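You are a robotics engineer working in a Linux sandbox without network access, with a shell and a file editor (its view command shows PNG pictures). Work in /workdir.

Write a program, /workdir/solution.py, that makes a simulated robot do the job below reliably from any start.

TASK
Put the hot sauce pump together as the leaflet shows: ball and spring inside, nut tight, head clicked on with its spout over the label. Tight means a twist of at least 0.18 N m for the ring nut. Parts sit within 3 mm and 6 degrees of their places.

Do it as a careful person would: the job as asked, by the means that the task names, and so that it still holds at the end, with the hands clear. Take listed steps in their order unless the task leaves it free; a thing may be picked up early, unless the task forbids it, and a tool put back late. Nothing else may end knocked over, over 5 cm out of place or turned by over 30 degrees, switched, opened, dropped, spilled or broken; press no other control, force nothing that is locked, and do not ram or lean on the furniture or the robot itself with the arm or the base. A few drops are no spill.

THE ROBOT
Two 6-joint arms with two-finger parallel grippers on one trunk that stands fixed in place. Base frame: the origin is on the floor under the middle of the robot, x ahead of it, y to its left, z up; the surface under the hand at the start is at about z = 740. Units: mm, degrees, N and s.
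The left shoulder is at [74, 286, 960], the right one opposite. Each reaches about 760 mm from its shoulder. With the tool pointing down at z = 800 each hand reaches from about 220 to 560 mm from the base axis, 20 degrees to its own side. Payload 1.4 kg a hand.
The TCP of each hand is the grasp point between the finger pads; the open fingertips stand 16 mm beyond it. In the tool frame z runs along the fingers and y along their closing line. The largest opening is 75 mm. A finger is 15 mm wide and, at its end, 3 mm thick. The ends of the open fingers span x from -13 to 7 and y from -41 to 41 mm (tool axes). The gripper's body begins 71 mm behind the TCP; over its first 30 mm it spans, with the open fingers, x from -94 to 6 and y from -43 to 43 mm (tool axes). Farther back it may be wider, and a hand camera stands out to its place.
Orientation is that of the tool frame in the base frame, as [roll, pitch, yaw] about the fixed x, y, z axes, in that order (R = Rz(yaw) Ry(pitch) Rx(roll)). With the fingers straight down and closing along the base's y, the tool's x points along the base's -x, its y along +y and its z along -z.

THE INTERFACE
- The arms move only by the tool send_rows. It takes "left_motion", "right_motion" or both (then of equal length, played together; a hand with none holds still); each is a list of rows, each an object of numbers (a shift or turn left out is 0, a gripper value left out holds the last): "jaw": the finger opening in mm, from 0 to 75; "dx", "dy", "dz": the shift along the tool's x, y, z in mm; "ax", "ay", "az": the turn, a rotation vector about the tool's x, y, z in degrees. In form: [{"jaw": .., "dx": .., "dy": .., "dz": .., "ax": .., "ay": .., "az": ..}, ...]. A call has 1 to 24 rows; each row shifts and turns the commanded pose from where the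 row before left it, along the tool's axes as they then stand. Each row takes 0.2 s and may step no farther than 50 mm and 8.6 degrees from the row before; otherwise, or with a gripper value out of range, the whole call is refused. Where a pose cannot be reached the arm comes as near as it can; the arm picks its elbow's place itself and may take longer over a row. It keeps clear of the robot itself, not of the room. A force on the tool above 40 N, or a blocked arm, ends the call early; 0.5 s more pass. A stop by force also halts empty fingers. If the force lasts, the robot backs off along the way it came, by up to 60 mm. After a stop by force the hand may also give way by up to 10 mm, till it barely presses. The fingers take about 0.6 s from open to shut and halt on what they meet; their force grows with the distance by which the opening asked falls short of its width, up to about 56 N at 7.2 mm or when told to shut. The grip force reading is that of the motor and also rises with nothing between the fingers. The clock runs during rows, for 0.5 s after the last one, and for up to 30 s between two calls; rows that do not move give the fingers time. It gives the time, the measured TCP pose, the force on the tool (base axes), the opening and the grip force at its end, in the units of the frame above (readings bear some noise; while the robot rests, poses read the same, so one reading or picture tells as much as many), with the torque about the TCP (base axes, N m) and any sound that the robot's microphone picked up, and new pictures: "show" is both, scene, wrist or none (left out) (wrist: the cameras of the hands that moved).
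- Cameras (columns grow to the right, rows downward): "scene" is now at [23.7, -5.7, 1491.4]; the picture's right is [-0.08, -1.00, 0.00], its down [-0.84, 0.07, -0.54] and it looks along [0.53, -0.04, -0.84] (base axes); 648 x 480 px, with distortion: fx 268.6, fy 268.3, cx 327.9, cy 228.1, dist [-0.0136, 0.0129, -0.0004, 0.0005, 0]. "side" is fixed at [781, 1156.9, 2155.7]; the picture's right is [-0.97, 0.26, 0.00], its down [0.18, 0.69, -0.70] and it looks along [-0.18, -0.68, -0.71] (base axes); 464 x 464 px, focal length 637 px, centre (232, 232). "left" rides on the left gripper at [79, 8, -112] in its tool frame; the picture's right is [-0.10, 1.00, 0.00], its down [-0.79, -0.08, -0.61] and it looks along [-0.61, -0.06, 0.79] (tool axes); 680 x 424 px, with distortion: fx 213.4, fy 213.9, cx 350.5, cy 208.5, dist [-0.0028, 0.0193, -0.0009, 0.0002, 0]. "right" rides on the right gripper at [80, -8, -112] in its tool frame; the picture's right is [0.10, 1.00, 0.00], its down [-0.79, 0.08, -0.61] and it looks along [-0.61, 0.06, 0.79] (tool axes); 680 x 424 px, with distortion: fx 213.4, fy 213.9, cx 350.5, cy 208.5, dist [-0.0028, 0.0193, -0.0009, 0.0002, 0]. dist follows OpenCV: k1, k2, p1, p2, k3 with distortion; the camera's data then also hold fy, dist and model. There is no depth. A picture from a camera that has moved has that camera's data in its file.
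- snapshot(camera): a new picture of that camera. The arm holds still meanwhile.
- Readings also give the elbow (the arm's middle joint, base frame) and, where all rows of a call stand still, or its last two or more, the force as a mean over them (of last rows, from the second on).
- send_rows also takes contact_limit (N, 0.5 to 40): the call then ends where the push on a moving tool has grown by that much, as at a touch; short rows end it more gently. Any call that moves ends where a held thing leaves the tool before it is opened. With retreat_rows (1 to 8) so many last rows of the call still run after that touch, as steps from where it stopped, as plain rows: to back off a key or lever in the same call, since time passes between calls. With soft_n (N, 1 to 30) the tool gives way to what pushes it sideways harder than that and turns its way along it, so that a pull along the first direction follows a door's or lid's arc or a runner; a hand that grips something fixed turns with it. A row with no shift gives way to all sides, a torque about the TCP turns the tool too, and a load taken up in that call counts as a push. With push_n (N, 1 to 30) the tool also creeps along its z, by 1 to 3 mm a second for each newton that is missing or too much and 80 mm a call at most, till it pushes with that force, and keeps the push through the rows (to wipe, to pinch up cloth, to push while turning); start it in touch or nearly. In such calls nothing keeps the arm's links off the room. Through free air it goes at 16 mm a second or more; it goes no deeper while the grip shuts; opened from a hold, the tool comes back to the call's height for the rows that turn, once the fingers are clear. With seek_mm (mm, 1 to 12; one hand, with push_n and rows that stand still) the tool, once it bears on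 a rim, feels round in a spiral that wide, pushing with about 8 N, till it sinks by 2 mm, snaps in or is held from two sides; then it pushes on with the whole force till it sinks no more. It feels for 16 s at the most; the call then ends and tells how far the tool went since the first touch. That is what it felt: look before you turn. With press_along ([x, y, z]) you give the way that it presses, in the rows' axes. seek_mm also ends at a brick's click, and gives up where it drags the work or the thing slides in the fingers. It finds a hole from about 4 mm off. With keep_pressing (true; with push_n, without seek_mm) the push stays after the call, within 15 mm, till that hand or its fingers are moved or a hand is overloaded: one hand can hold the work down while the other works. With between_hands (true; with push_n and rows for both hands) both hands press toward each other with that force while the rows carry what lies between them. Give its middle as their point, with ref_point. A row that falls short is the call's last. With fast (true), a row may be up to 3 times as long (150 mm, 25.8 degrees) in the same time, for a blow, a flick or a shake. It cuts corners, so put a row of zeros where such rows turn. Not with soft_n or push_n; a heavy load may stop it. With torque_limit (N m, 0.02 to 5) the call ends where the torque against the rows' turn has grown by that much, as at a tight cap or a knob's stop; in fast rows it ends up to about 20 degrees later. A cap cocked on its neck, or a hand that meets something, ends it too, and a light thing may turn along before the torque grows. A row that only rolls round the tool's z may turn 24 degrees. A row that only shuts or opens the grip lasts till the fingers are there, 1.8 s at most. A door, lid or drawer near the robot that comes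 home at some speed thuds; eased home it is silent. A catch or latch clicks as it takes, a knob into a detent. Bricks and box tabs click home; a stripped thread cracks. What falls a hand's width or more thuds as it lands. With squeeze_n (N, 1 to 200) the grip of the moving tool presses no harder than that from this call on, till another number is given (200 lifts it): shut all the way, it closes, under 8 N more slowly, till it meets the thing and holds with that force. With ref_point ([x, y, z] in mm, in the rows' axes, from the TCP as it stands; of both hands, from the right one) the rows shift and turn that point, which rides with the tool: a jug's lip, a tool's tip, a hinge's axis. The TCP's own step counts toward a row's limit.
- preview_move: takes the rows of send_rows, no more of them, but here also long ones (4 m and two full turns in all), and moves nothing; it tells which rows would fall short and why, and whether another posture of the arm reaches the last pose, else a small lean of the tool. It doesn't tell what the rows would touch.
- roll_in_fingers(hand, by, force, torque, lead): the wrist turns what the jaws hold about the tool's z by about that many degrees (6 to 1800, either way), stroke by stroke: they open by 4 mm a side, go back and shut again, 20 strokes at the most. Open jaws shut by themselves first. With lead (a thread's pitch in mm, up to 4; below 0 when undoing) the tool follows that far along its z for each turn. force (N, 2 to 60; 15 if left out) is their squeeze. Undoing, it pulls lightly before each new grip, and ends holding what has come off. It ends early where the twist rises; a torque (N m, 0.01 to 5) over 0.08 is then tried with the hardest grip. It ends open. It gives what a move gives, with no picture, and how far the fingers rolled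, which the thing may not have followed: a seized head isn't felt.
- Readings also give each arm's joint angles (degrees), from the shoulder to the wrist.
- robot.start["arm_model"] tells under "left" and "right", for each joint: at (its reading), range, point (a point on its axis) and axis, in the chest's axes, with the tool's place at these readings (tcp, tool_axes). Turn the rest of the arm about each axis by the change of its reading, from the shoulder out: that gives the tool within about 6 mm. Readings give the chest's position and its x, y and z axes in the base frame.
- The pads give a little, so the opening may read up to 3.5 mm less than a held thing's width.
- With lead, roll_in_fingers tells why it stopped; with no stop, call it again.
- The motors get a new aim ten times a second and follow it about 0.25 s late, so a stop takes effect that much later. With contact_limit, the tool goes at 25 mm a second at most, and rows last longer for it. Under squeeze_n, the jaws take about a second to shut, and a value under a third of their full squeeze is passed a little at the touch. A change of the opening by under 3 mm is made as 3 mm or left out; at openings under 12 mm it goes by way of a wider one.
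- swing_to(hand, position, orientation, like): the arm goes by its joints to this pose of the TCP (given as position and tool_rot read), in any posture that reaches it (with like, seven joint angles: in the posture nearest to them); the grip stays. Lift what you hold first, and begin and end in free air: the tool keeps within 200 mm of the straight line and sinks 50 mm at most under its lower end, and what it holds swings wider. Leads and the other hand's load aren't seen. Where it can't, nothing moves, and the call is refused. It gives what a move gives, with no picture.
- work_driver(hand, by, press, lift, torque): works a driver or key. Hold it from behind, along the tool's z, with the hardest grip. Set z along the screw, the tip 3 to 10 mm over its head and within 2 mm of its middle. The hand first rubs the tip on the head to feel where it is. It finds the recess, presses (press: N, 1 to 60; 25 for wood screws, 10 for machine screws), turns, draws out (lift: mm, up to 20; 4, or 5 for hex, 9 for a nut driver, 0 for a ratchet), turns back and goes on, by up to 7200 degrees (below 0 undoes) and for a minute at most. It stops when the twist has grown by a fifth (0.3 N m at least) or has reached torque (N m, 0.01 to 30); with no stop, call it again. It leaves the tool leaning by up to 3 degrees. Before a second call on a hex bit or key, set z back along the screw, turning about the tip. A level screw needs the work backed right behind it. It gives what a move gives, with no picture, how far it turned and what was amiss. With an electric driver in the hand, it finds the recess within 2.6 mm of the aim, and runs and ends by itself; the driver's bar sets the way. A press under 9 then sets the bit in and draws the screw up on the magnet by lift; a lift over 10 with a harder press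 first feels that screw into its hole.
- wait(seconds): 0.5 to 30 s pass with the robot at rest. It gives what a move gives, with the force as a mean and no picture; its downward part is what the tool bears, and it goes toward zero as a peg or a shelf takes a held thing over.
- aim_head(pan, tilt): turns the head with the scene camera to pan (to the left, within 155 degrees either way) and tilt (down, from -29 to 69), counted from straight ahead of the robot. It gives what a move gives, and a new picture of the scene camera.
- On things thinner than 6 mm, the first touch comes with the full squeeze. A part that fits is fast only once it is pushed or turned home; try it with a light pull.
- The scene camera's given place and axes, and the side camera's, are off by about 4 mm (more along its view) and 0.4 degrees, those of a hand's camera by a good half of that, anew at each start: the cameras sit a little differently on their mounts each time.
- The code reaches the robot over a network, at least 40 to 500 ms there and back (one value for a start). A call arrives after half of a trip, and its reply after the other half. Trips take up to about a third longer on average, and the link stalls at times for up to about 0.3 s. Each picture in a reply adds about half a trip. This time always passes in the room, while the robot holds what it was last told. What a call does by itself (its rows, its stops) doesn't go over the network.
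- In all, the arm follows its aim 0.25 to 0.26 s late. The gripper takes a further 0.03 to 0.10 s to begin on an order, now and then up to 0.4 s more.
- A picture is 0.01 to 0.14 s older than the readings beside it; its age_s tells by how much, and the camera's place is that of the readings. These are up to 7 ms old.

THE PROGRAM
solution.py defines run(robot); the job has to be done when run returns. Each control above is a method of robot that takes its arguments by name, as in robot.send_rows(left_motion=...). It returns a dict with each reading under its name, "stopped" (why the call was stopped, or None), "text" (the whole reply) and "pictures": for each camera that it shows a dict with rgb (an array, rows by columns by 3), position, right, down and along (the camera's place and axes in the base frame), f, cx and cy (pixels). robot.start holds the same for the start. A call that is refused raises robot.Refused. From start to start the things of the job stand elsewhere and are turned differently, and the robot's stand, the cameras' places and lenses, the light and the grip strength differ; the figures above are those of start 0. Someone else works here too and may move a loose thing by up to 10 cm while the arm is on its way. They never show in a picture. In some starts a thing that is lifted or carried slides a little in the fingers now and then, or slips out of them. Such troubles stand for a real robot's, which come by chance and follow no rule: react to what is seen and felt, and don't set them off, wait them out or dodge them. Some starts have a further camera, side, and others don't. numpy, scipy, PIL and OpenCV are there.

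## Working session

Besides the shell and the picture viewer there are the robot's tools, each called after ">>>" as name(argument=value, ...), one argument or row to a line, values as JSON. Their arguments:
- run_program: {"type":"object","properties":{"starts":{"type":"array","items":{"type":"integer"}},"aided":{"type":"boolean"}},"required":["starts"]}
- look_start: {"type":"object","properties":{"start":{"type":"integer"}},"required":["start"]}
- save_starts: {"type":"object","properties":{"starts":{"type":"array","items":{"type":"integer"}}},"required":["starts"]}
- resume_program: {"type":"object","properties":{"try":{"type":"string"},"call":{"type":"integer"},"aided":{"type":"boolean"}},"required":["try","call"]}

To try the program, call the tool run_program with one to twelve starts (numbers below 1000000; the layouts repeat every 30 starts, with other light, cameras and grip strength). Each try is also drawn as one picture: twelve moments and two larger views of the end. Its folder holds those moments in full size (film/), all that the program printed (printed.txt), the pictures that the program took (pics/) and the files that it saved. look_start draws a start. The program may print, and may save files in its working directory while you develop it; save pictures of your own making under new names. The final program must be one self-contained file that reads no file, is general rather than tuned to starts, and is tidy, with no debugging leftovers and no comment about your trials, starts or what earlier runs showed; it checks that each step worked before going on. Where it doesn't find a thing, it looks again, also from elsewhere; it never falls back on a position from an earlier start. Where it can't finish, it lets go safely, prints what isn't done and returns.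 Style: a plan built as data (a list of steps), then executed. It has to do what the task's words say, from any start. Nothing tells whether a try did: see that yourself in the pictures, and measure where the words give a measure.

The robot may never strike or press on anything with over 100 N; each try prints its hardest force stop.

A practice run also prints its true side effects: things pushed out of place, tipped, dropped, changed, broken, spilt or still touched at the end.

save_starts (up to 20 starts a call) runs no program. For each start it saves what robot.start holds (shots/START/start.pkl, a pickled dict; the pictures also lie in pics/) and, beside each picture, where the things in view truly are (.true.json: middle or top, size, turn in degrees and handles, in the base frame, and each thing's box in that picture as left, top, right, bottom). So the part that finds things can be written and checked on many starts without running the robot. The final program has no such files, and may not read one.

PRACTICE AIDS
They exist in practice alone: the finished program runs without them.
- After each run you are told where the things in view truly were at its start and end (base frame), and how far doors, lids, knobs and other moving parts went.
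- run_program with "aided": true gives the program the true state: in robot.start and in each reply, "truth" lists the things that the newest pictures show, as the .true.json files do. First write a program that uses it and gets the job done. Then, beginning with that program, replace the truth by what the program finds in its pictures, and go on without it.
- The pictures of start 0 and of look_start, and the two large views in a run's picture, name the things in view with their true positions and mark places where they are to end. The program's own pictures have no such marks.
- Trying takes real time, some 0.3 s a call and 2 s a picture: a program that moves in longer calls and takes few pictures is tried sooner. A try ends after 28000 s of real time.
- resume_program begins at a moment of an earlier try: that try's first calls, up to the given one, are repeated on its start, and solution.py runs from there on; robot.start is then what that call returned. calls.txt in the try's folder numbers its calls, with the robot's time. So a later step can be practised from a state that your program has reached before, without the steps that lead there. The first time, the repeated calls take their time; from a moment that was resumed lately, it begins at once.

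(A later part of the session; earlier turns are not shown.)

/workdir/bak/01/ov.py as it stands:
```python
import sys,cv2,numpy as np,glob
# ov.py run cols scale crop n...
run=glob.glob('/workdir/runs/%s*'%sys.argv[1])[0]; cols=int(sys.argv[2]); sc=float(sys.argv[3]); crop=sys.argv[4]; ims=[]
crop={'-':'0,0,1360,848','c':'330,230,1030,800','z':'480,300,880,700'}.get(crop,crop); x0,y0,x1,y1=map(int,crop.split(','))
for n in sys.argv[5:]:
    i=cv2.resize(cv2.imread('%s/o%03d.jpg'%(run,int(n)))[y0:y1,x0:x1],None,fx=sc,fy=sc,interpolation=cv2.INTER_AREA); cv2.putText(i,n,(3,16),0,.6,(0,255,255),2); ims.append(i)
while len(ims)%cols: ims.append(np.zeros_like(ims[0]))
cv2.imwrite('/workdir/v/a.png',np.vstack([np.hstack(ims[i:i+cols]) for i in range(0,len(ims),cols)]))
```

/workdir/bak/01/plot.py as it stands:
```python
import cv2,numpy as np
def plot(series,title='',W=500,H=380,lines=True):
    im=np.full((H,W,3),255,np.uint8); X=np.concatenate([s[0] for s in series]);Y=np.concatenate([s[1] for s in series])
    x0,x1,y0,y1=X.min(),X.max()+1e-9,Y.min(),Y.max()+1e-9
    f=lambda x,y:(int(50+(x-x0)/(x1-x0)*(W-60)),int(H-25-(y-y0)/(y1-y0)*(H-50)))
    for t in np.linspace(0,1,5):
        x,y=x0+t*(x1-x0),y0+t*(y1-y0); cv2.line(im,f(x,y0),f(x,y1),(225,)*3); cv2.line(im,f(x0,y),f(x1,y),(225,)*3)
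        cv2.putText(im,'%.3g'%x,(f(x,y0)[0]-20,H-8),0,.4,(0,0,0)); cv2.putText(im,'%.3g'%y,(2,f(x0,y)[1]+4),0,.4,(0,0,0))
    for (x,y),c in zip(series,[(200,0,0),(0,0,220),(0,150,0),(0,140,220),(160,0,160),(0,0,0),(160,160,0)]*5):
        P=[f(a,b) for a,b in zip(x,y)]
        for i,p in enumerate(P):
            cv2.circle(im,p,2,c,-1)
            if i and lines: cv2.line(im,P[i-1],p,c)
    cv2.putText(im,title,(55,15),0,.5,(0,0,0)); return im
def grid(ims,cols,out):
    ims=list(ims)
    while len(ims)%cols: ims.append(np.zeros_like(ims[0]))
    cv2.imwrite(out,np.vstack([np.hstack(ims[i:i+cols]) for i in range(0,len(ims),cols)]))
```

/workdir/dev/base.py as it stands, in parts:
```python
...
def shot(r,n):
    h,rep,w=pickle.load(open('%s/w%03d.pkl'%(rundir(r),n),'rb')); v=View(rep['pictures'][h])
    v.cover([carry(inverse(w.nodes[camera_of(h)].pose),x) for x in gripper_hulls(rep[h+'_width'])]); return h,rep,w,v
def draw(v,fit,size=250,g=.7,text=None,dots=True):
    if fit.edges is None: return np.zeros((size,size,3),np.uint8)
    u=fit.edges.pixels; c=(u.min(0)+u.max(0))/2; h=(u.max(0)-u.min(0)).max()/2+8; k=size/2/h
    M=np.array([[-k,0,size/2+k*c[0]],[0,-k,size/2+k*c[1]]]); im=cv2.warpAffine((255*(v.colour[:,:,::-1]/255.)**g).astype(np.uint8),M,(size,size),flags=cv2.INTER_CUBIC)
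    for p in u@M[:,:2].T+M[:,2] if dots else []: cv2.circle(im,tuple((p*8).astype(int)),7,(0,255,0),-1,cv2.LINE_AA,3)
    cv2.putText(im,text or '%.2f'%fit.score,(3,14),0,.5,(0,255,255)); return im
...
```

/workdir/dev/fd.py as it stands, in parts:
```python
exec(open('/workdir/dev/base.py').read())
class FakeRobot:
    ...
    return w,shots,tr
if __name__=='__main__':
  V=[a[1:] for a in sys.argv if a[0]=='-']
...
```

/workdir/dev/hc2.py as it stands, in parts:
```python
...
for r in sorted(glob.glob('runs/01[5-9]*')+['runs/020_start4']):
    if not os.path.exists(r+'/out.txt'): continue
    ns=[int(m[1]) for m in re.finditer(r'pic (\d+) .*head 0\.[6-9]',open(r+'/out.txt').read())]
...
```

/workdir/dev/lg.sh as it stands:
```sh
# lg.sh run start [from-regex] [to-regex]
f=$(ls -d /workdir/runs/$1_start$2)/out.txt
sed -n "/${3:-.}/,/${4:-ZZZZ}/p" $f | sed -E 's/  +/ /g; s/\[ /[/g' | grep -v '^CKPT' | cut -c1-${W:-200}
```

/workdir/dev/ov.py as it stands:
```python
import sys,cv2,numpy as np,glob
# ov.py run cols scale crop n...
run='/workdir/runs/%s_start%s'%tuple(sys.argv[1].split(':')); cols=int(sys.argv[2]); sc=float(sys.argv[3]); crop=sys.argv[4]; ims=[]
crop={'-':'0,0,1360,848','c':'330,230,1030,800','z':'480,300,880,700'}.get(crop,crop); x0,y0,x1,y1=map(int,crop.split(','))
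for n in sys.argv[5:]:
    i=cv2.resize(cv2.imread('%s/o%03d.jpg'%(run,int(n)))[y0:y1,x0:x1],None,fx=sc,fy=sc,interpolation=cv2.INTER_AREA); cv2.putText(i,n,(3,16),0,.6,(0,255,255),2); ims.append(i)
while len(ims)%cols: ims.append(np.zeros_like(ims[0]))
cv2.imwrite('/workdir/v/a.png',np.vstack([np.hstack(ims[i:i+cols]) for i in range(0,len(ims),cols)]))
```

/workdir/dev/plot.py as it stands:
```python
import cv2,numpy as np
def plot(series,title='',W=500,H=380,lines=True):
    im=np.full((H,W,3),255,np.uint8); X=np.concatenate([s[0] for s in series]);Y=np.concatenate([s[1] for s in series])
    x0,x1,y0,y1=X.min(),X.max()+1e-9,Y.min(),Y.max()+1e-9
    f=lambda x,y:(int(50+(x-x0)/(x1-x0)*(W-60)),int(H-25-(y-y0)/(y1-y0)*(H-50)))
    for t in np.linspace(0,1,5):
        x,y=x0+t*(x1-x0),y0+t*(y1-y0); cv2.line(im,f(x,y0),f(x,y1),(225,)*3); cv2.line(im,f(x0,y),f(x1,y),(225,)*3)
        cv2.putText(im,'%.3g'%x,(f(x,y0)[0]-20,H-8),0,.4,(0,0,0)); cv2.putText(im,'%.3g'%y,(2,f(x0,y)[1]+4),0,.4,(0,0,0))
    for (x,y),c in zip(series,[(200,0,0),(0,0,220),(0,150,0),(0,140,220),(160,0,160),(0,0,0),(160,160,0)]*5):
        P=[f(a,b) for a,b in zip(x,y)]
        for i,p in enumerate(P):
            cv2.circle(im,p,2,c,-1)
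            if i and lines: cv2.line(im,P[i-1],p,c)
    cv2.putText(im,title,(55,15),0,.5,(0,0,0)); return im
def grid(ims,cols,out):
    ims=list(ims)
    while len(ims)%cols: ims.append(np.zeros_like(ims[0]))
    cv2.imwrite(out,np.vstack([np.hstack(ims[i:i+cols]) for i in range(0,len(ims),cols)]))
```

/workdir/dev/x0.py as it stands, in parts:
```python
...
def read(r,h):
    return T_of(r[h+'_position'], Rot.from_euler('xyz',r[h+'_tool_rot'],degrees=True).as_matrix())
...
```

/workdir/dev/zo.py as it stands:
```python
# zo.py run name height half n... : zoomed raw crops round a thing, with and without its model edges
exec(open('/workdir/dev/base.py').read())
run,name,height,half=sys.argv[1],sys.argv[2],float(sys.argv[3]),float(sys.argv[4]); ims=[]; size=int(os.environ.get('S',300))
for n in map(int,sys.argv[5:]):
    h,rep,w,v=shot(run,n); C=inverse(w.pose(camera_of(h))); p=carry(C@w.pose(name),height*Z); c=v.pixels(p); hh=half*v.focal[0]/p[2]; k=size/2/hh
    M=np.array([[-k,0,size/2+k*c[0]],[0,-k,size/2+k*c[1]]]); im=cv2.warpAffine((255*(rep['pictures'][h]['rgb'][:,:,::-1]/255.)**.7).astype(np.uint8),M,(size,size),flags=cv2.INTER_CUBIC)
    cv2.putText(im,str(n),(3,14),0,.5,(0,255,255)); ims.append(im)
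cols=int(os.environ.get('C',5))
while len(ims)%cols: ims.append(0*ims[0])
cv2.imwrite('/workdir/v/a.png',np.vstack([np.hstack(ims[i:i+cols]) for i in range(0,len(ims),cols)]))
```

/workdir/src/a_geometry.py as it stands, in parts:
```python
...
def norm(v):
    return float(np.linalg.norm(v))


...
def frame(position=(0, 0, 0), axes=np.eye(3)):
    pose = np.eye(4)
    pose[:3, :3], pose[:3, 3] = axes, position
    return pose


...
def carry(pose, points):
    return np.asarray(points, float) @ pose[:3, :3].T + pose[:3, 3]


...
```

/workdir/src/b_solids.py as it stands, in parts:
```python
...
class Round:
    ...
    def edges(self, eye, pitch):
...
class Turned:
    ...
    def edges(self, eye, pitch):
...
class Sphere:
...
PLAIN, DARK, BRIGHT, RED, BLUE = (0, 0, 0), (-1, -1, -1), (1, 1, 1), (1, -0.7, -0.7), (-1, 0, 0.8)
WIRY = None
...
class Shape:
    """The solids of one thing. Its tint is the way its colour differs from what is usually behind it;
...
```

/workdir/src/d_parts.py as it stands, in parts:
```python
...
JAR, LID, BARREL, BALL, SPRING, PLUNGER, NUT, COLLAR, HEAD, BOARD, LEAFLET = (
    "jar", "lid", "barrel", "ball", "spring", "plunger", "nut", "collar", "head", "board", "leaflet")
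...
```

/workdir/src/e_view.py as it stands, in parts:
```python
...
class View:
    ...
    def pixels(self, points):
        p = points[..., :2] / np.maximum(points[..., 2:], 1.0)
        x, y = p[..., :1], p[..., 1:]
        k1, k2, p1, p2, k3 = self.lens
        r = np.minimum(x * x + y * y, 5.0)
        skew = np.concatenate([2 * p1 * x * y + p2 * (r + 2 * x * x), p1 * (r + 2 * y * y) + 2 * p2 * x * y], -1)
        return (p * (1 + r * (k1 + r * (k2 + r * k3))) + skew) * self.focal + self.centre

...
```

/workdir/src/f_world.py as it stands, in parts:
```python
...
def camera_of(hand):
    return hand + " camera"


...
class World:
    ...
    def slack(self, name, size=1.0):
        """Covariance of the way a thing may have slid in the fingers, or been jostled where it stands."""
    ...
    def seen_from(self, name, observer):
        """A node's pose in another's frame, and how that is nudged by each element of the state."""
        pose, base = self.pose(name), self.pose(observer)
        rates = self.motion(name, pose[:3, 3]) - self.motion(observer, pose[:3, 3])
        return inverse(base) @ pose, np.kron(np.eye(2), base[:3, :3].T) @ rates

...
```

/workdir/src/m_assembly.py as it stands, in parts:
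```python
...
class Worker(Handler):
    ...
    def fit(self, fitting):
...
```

View /workdir/v/a.png

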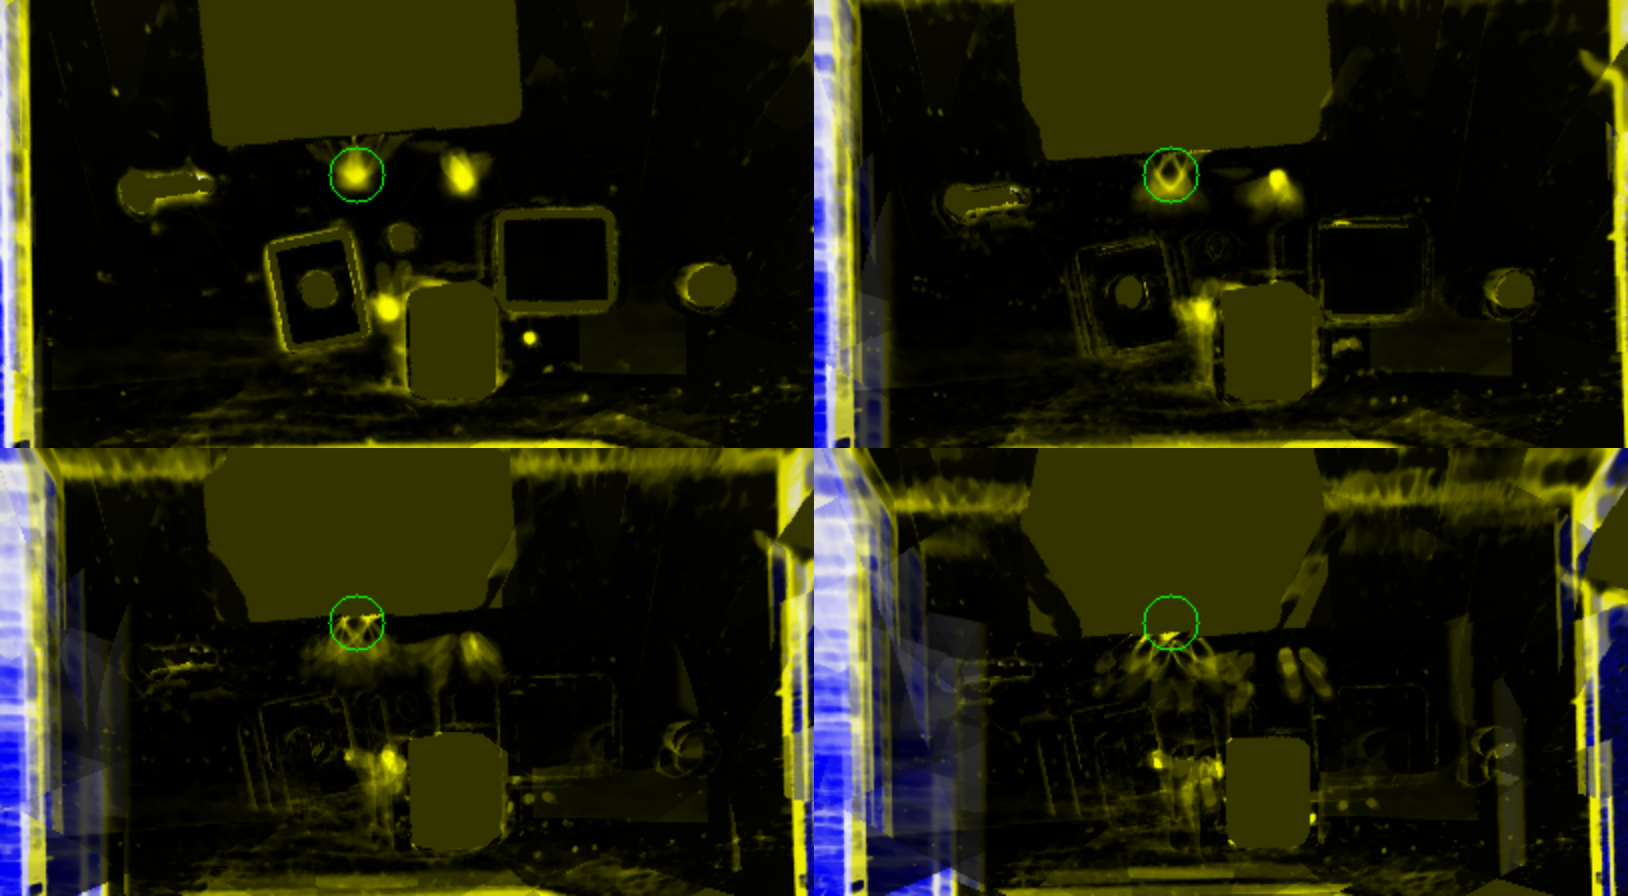

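```bash
cd /workdir && bash dev/lg.sh 020 0 'drop the ball' 'put the spring' | cut -c1-110 | head -64 | grep -v find | awk '{printf "%s;", $0} END {print ""}'; python dev/ov.py 020:0 5 0.75 z 61 62 63 64 65 66 67 76 77 78
```

```text
===== drop the ball into the barrel; [110 354s] fit ball right 23.26230765888466 20.0; pic 55 r board 0.59 plunger 0.65 spring 0.39 ball 0.33; pic 56 r board 0.53 plunger 0.77 spring 0.43 ball 0.36; pic 57 r board 0.52 plunger 0.75 spring 0.39 ball 0.49; pic 58 r board 0.00 spring 0.33 ball 0.41; [117 380s] pick miss [5.5 0.62 4.85]; pic 59 r board 0.39 spring 0.27 ball 0.33; [118 384s] pick miss [2.14 -3.06 2.63]; pic 60 r board 0.42 spring 0.27 ball 0.31; [119 389s] pick miss [-3.67 -3.65 -1.4 ]; pic 61 r board 0.41 spring 0.26 ball 0.27; [120 393s] pick miss [-2.68 -3.57 -2.73]; pic 62 r board 0.38 spring 0.29 ball 0.19; [121 398s] pick miss [0.24 -3.1 0.06]; after pick ball [645, -344] z[740, 754] yaw-3.0 tilt0;drop the ball into the barrel: the ball has moved; pic 63 r board 0.54 plunger 0.73 spring 0.40; pic 64 r board 0.62 spring 0.61; pic 65 r board 0.56 spring 0.78; pic 66 r board 0.64 spring 0.78; pic 67 r board 0.71 spring 0.49; pic 68 r board 0.66 plunger 0.57 spring 0.66; [131 424s] fit ball right 27.49391787475121 20.0; pic 69 r board 0.55 plunger 0.69 spring 0.39 ball 0.46; pic 70 r board 0.50 plunger 0.72 spring 0.33 ball 0.41; pic 71 r board 0.37 spring 0.26 ball 0.25; [137 443s] pick miss [-1.86 -2.52 -2.85]; pic 72 r board 0.41 spring 0.28 ball 0.21; [138 447s] pick miss [1.75 -3.8 2.99]; after pick ball [645, -344] z[740, 754] yaw-3.0 tilt0;drop the ball into the barrel: the ball has moved; pic 73 r board 0.55 plunger 0.72 spring 0.40; pic 74 r board 0.60 spring 0.61; pic 75 r board 0.56 spring 0.77; pic 76 r board 0.64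 spring 0.77; pic 77 r board 0.72 spring 0.50; pic 78 r board 0.65 plunger 0.67 spring 0.64; [148 473s] fit ball right 26.62295677801067 20.0; pic 79 r board 0.55 plunger 0.70 spring 0.40 ball 0.51; pic 80 r board 0.49 plunger 0.83 spring 0.38 ball 0.43; pic 81 r board 0.40 spring 0.30 ball 0.32; [154 492s] pick miss [-0.7 -3.37 0.37]; pic 82 r board 0.38 spring 0.32 ball 0.33; [155 497s] pick miss [2.49 -3.35 2.08]; pic 83 r board 0.42 spring 0.28 ball 0.48; [156 501s] pick miss [-3.65 -0.22 -1.04]; pic 84 r board 0.43 spring 0.23 ball 0.21; [157 506s] pick miss [-4.29 -3.19 -2.17]; after pick ball [645, -344] z[740, 754] yaw-3.0 tilt0;drop the ball into the barrel: the ball has moved; pic 85 r board 0.51 plunger 0.75 spring 0.39; pic 86 r board 0.72 spring 0.47; pic 87 r board 0.56 spring 0.79; pic 88 r board 0.64 spring 0.75; pic 89 r board 0.72 spring 0.54; pic 90 r board 0.65 plunger 0.63 spring 0.71; pic 91 l ; pic 92 l head 0.74; pic 93 l lid 0.86 head 0.77 collar 0.65; shifted jar 0.38->0.68 [-3.25 3.25 -2.35 0.02 -0.2 -0.37];
```

View /workdir/v/a.png

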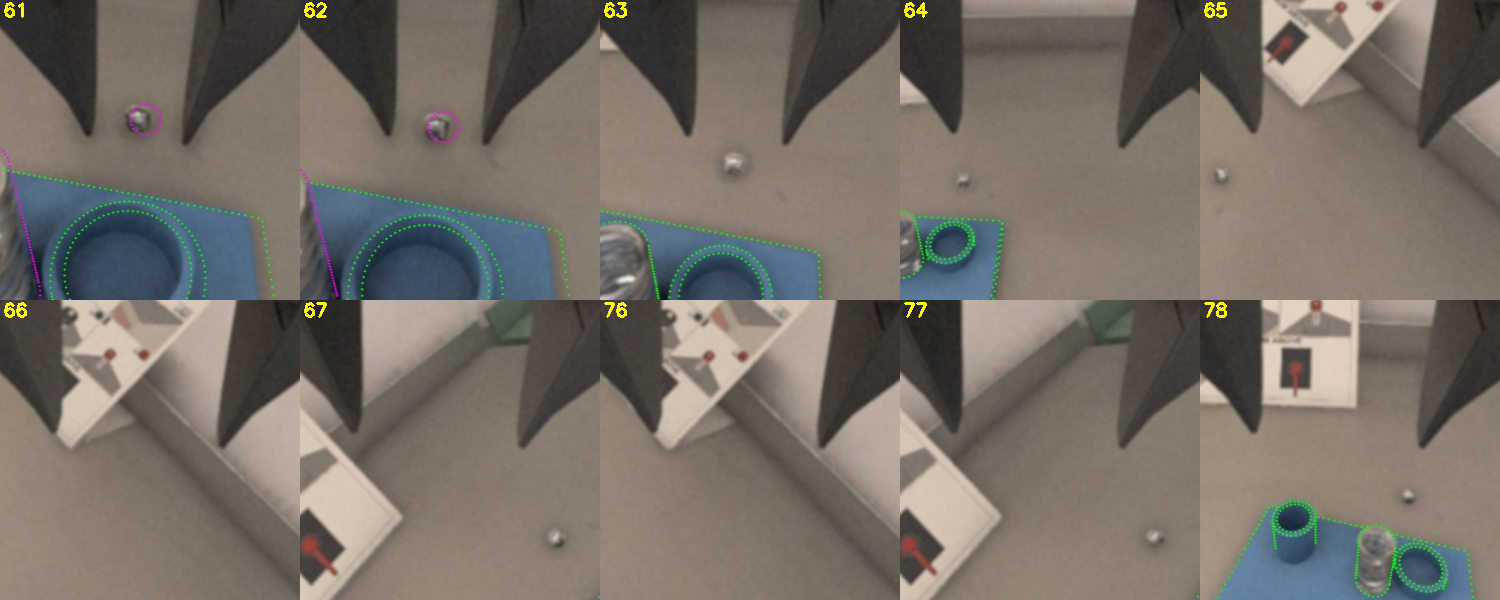

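```bash
cd /workdir && cat > dev/bl2.py <<'E'
exec(open('/workdir/dev/base.py').read())
import re
def ball_pics(maxd=330,step=1):
    out=[]
    for r in sorted(glob.glob('runs/0[12]*')):
        if not os.path.exists(r+'/out.txt'): continue
        for m in re.finditer(r'pic (\d+) .*ball (\S+)',open(r+'/out.txt').read()):
            out.append((r[5:8]+':'+r.split('start')[1],int(m[1]),float(m[2])))
    return out
if __name__=='__main__':
    P=ball_pics(); print(len(P)); ims=[]; size=150; seen={}
    for r,n,s in P:
        try: h,rep,w,v=shot(r,n)
        except Exception: continue
        E=w.seen_from(BALL,camera_of(h))[0]; p=carry(E,7*Z); d=norm(p); key=(r,int(d/35),w.nodes[BALL].parent)
        if d>290 or seen.get(key,0)>=1+(d<160): continue
        seen[key]=seen.get(key,0)+1
        c=v.pixels(p); hh=17*v.focal[0]/p[2]; k=size/2/hh
        M=np.array([[-k,0,size/2+k*c[0]],[0,-k,size/2+k*c[1]]]); im=cv2.warpAffine((255*(rep['pictures'][h]['rgb'][:,:,::-1]/255.)**.7).astype(np.uint8),M,(size,size),flags=cv2.INTER_CUBIC)
        cv2.putText(im,'%s %d %.0f %.2f'%(r,n,d,s),(1,11),0,.36,(0,255,255)); ims.append(im)
    while len(ims)%10: ims.append(0*ims[0])
    cv2.imwrite('v/a.png',np.vstack([np.hstack(ims[i:i+10]) for i in range(0,len(ims),10)]))
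E
python dev/bl2.py
```

```text
160
```

View /workdir/v/a.png

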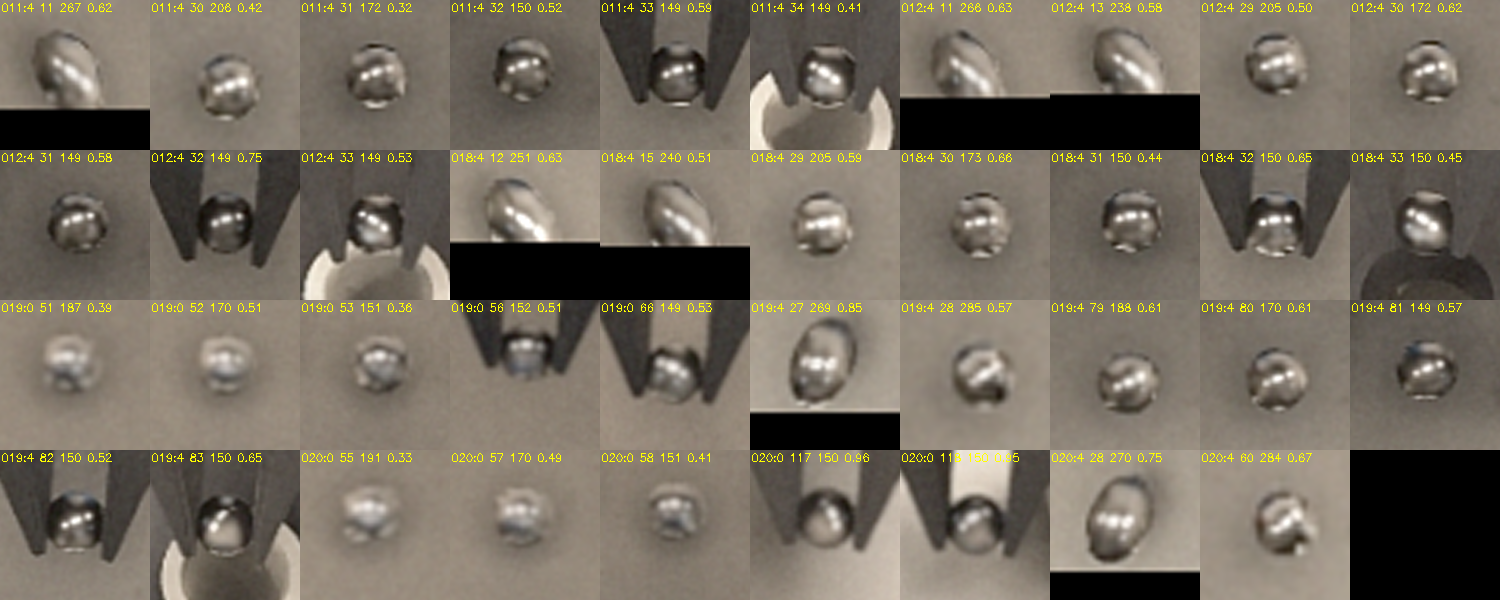

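```bash
cd /workdir && cat > dev/bl3.py <<'E'
exec(open('/workdir/dev/bl2.py').read().split("if __name__")[0])
P=ball_pics(); ims=[]; seen={}; sc=[]
for r,n,s in P:
    h,rep,w,v=shot(r,n)
    if w.nodes[BALL].parent: continue
    E=w.seen_from(BALL,camera_of(h))[0]; d=norm(carry(E,7*Z))
    F=[w.fit(v,h,BALL,Shape([Sphere(rad,frame((0,0,7)))],t),slack=w.slack(BALL,.7)) for t,rad in ((PLAIN,7),(WIRY,7))]
    if F[0].edges is None or F[0].edges.share<.9: continue
    sc.append([d]+[f.score for f in F])
    key=(r,int(d/60))
    if seen.get(key,0)>=1+2*(d<180) or r[:3]<'018': continue
    seen[key]=seen.get(key,0)+1; ims+=[draw(v,F[0],125,text='%.0f %.2f'%(d,F[0].score)),draw(v,F[1],125)]
sc=np.array(sc)
for a,b in ((0,160),(160,220),(220,320),(320,500)):
    m=sc[(sc[:,0]>a)&(sc[:,0]<=b)]; print(a,b,len(m),np.percentile(m[:,1:],[0,10,50],axis=0).T.tolist())
ims=ims[:72]
while len(ims)%12: ims.append(0*ims[0])
cv2.imwrite('v/a.png',np.vstack([np.hstack(ims[i:i+12]) for i in range(0,len(ims),12)]))
E
python dev/bl3.py | sed -E 's/(\.[0-9]{2})[0-9]+/\1/g'
```

```text
0 160 22 [[0.26, 0.31, 0.42], [0.23, 0.35, 0.61]]
160 220 21 [[0.35, 0.40, 0.51], [0.33, 0.44, 0.52]]
220 320 22 [[0.47, 0.52, 0.72], [0.56, 0.58, 0.71]]
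320 500 46 [[0.36, 0.43, 0.56], [0.40, 0.51, 0.71]]
```

View /workdir/v/a.png

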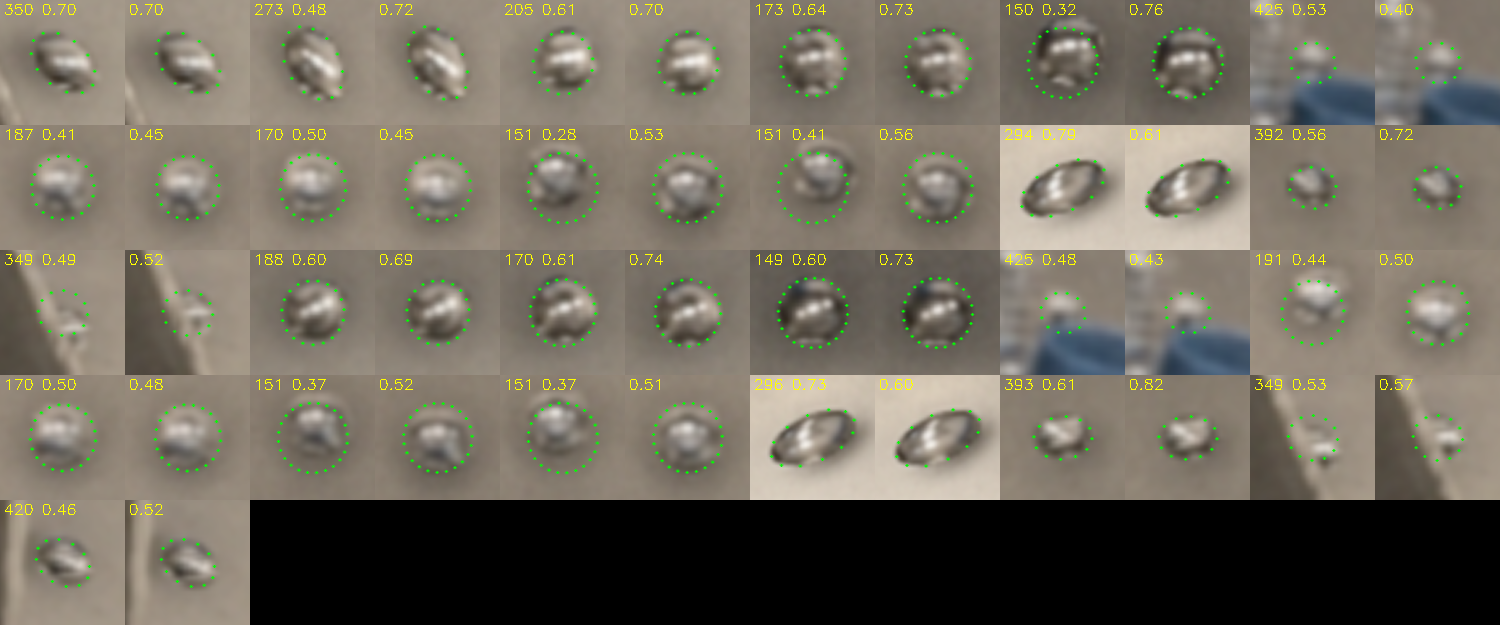

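```bash
cd /workdir && grep -B1 peered runs/020_start0/out.txt | grep pic; S=420 C=3 python dev/zo.py 020:0 barrel 104 24 $(grep -B1 peered runs/020_start0/out.txt | grep pic | awk '{print $2}')
```

```text
    pic 54 r lid 0.82 board 0.58 collar 0.58 barrel 0.86
    pic 122 r lid 0.73 board 0.58 collar 0.67 barrel 0.84
    pic 134 r lid 0.76 board 0.56 collar 0.70 barrel 0.81
```

View /workdir/v/a.png

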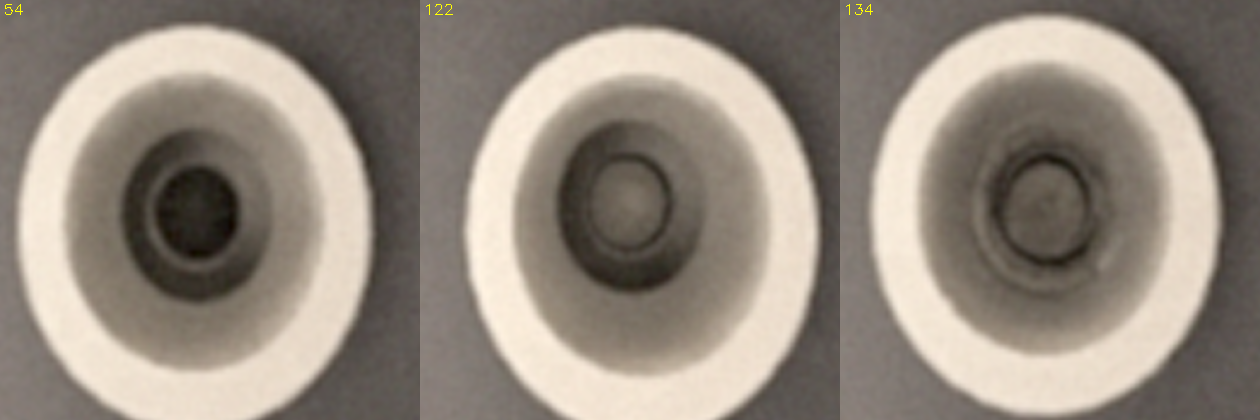

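```bash
cd /workdir && bash dev/lg.sh 020 0 'put the lid' 'drop the ball' | grep -E '^ pic|=====|shifted|align|seated' | cut -c1-70 | awk '{printf "%s;", $0} END {print ""}'; bash dev/lg.sh 020 0 'put the spring' 'set the ring' | grep -E '^ pic|=====|shifted|align|seated' | cut -c1-70 | awk '{printf "%s;", $0} END {print ""}'; python - <<'E'
exec(open('/workdir/dev/base.py').read())
for n in (122,121,120,119):
    h,rep,w,v=shot('020:0',n); print([k for k in rep if 'heard' in k or 'sound' in k])
E
grep -h "rolled" runs/01*/out.txt | cut -c1-120 | tail -12
```

```text
===== put the lid on the jar; pic 17 l lid 0.64 plunger 0.49; pic 18 l lid 0.66 plunger 0.52; pic 19 l lid 0.64 plunger 0.52; pic 20 l lid 0.72; pic 21 l lid 0.51 jar 0.51 collar 0.80; pic 22 l lid 0.60 jar 0.68; pic 23 l lid 0.56 nut 0.85; [55 171s] align [-2.09 1.29 -6.37 0.71 0.55 -0.15]; pic 24 l lid 0.56; [56 176s] align [-1.45 1.78 -2.11 0.34 0.22 0.08]; pic 25 l lid 0.61 jar 0.89; [57 180s] align [-0.25 0.54 0.73 0.09 0.01 -0.02]; pic 26 l lid 0.55 nut 0.84; pic 27 l lid 0.51 collar 0.81; [61 192s] seated True [-0.6 0. 1.32 0.06 0.37 -0.11];===== put the barrel into the lid; pic 28 r barrel 0.54 plunger 0.63; pic 29 r barrel 0.57 plunger 0.63; pic 30 r barrel 0.58 plunger 0.64; pic 31 r barrel 0.55 plunger 0.61; pic 32 r barrel 0.60 plunger 0.65; pic 33 r barrel 0.60 plunger 0.64; pic 34 r lid 0.64 board 0.51 jar 0.64 barrel 0.32 spring 0.48; pic 35 r lid 0.44 board 0.51 jar 0.51 barrel 0.43 spring 0.44; pic 36 r lid 0.37 board 0.51 jar 0.57 barrel 0.50 spring 0.49 ball 0.; pic 37 r lid 0.66 board 0.50 jar 0.67 barrel 0.54 spring 0.55; pic 38 r lid 0.74 board 0.58 nut 0.60 barrel 0.70 spring 0.92; pic 39 r lid 0.78 board 0.54 nut 0.56 barrel 0.67; pic 40 r lid 0.85 board 0.54 jar 0.46 nut 0.58 barrel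 0.61; pic 41 r lid 0.73 board 0.62 nut 0.57 barrel 0.60 spring 0.43; pic 42 r lid 0.57 collar 0.55 barrel 0.64; pic 43 r lid 0.58 collar 0.49 barrel 0.64; pic 44 r lid 0.61 barrel 0.64; [96 302s] align [-1.36 -1. -1.22 -0.28 0.2 -0.24]; pic 45 r lid 0.63 barrel 0.67; [97 307s] align [-1.03 -0.84 -1.47 -0.12 0.24 -0.14]; pic 46 r lid 0.62 barrel 0.67; [98 311s] align [-0.18 -0.26 -0.76 -0.01 0.03 -0.14]; pic 47 r lid 0.60 barrel 0.66; pic 48 r lid 0.60 barrel 0.70; pic 49 r lid 0.66 barrel 0.67; pic 50 r lid 0.67 barrel 0.67; pic 51 r lid 0.68 board 0.57 barrel 0.61; pic 52 r lid 0.70 board 0.51 barrel 0.54; pic 53 r lid 0.67 barrel 0.79; [107 347s] seated True [-0.01 0.1 1.81 0.28 -0.6 -0. ]; pic 54 r lid 0.82 board 0.58 collar 0.58 barrel 0.86;===== drop the ball into the barrel;
===== put the spring into the barrel; pic 123 r board 0.70 plunger 0.58 spring 0.63; pic 124 r board 0.70 plunger 0.60 spring 0.64; pic 125 r board 0.68 plunger 0.69 spring 0.61; pic 126 r board 0.67 plunger 0.65 spring 0.54; pic 127 r board 0.66 plunger 0.66 spring 0.60; shifted spring 0.49->0.61 [-0.37 1.05 2.36 -4.66 -0.19 -0.75]; pic 128 r lid 0.58 barrel 0.76 spring 0.61; pic 129 r lid 0.58 barrel 0.87; pic 130 r lid 0.58 barrel 0.83; [234 750s] align [0.32 0.04 0.38 -0.02 -0.04 -0.22]; pic 131 r lid 0.64 board 0.53 barrel 0.82; pic 132 r lid 0.64 board 0.55 barrel 0.81; pic 133 r lid 0.60 barrel 0.87; [239 766s] seated False [-0.02 -0.01 0. -0.01 0.01 -0.01]; pic 134 r lid 0.76 board 0.56 collar 0.70 barrel 0.81;===== put the plunger into the barrel; pic 135 r plunger 0.65; pic 136 r plunger 0.55; pic 137 r plunger 0.61; pic 138 r plunger 0.61; pic 139 r plunger 0.57; pic 140 r plunger 0.61; pic 141 r plunger 0.53; pic 142 r lid 0.88 board 0.54 jar 0.35 plunger 0.64; pic 143 r lid 0.85 board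 0.56 jar 0.55 plunger 0.61; shifted jar 0.57->0.69 [2.36 1.11 2.22 -0.13 2.41 -0.32]; pic 144 r board 0.54 jar 0.69 plunger 0.69; pic 145 r lid 0.68 board 0.53 jar 0.39 barrel 0.75 plunger 0.66; shifted lid 0.00->0.70 [-3.16 -2.97 -2.53 -0.22 -2.05 0.98]; pic 146 r lid 0.70 board 0.54 barrel 0.67 plunger 0.66; pic 147 r lid 0.91 board 0.58 plunger 0.67; pic 148 r lid 0.93 board 0.58 plunger 0.68; pic 149 r lid 0.92 board 0.59 plunger 0.68; pic 150 r lid 0.93 board 0.57 plunger 0.67; pic 151 r lid 0.71 board 0.58 plunger 0.75; pic 152 r lid 0.68 board 0.58 barrel 0.79 plunger 0.74; pic 153 r lid 0.67 barrel 0.88 plunger 0.72; pic 154 r lid 0.63 barrel 0.79 plunger 0.60; [278 891s] align [-0.46 -0.62 0.96 0.22 0.05 -0.3 ]; pic 155 r lid 0.64 barrel 0.72 plunger 0.56; [279 895s] align [-0.42 -0.84 -1.5 -0.02 0. 0.03]; pic 156 r lid 0.64 barrel 0.78 plunger 0.66; [280 900s] align [0.12 -0.54 0.92 -0.11 0.12 -0.14]; pic 157 r lid 0.63 barrel 0.75 plunger 0.57; pic 158 r lid 0.65 barrel 0.79 plunger 0.37; pic 159 r lid 0.66 board 0.54 barrel 0.78 plunger 0.54; pic 160 r lid 0.65 barrel 0.85 plunger 0.51; [286 920s] seated True [-0.1 0.39 -0.03 0.81 -0.2 0.11];===== set the ring nut on the neck;
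[]
[]
[]
[]
fingers rolled: 240.0
{'stopped': None, 'clock': 515.3, 'right_position': [346.2, -122.6, 887.2], 'right_tool_rot': [-179.4, -1.5, 153.9], 'ri
{'stopped': None, 'clock': 546.8, 'right_position': [345.0, -121.2, 884.9], 'right_tool_rot': [178.8, 0.0, -79.1], 'righ
{'stopped': None, 'clock': 568.7, 'right_position': [343.2, -123.5, 887.0], 'right_tool_rot': [179.7, -0.1, -135.8], 'ri
{'stopped': None, 'clock': 591.3, 'right_position': [346.3, -120.1, 884.6], 'right_tool_rot': [-179.6, -0.8, 167.7], 'ri
{'stopped': 'the twist at the wrist rose to the torque asked for', 'clock': 627.6, 'right_position': [344.3, -127.1, 880
{'stopped': 'the twist at the wrist rose to the torque asked for', 'clock': 643.2, 'right_position': [344.5, -126.3, 880
```

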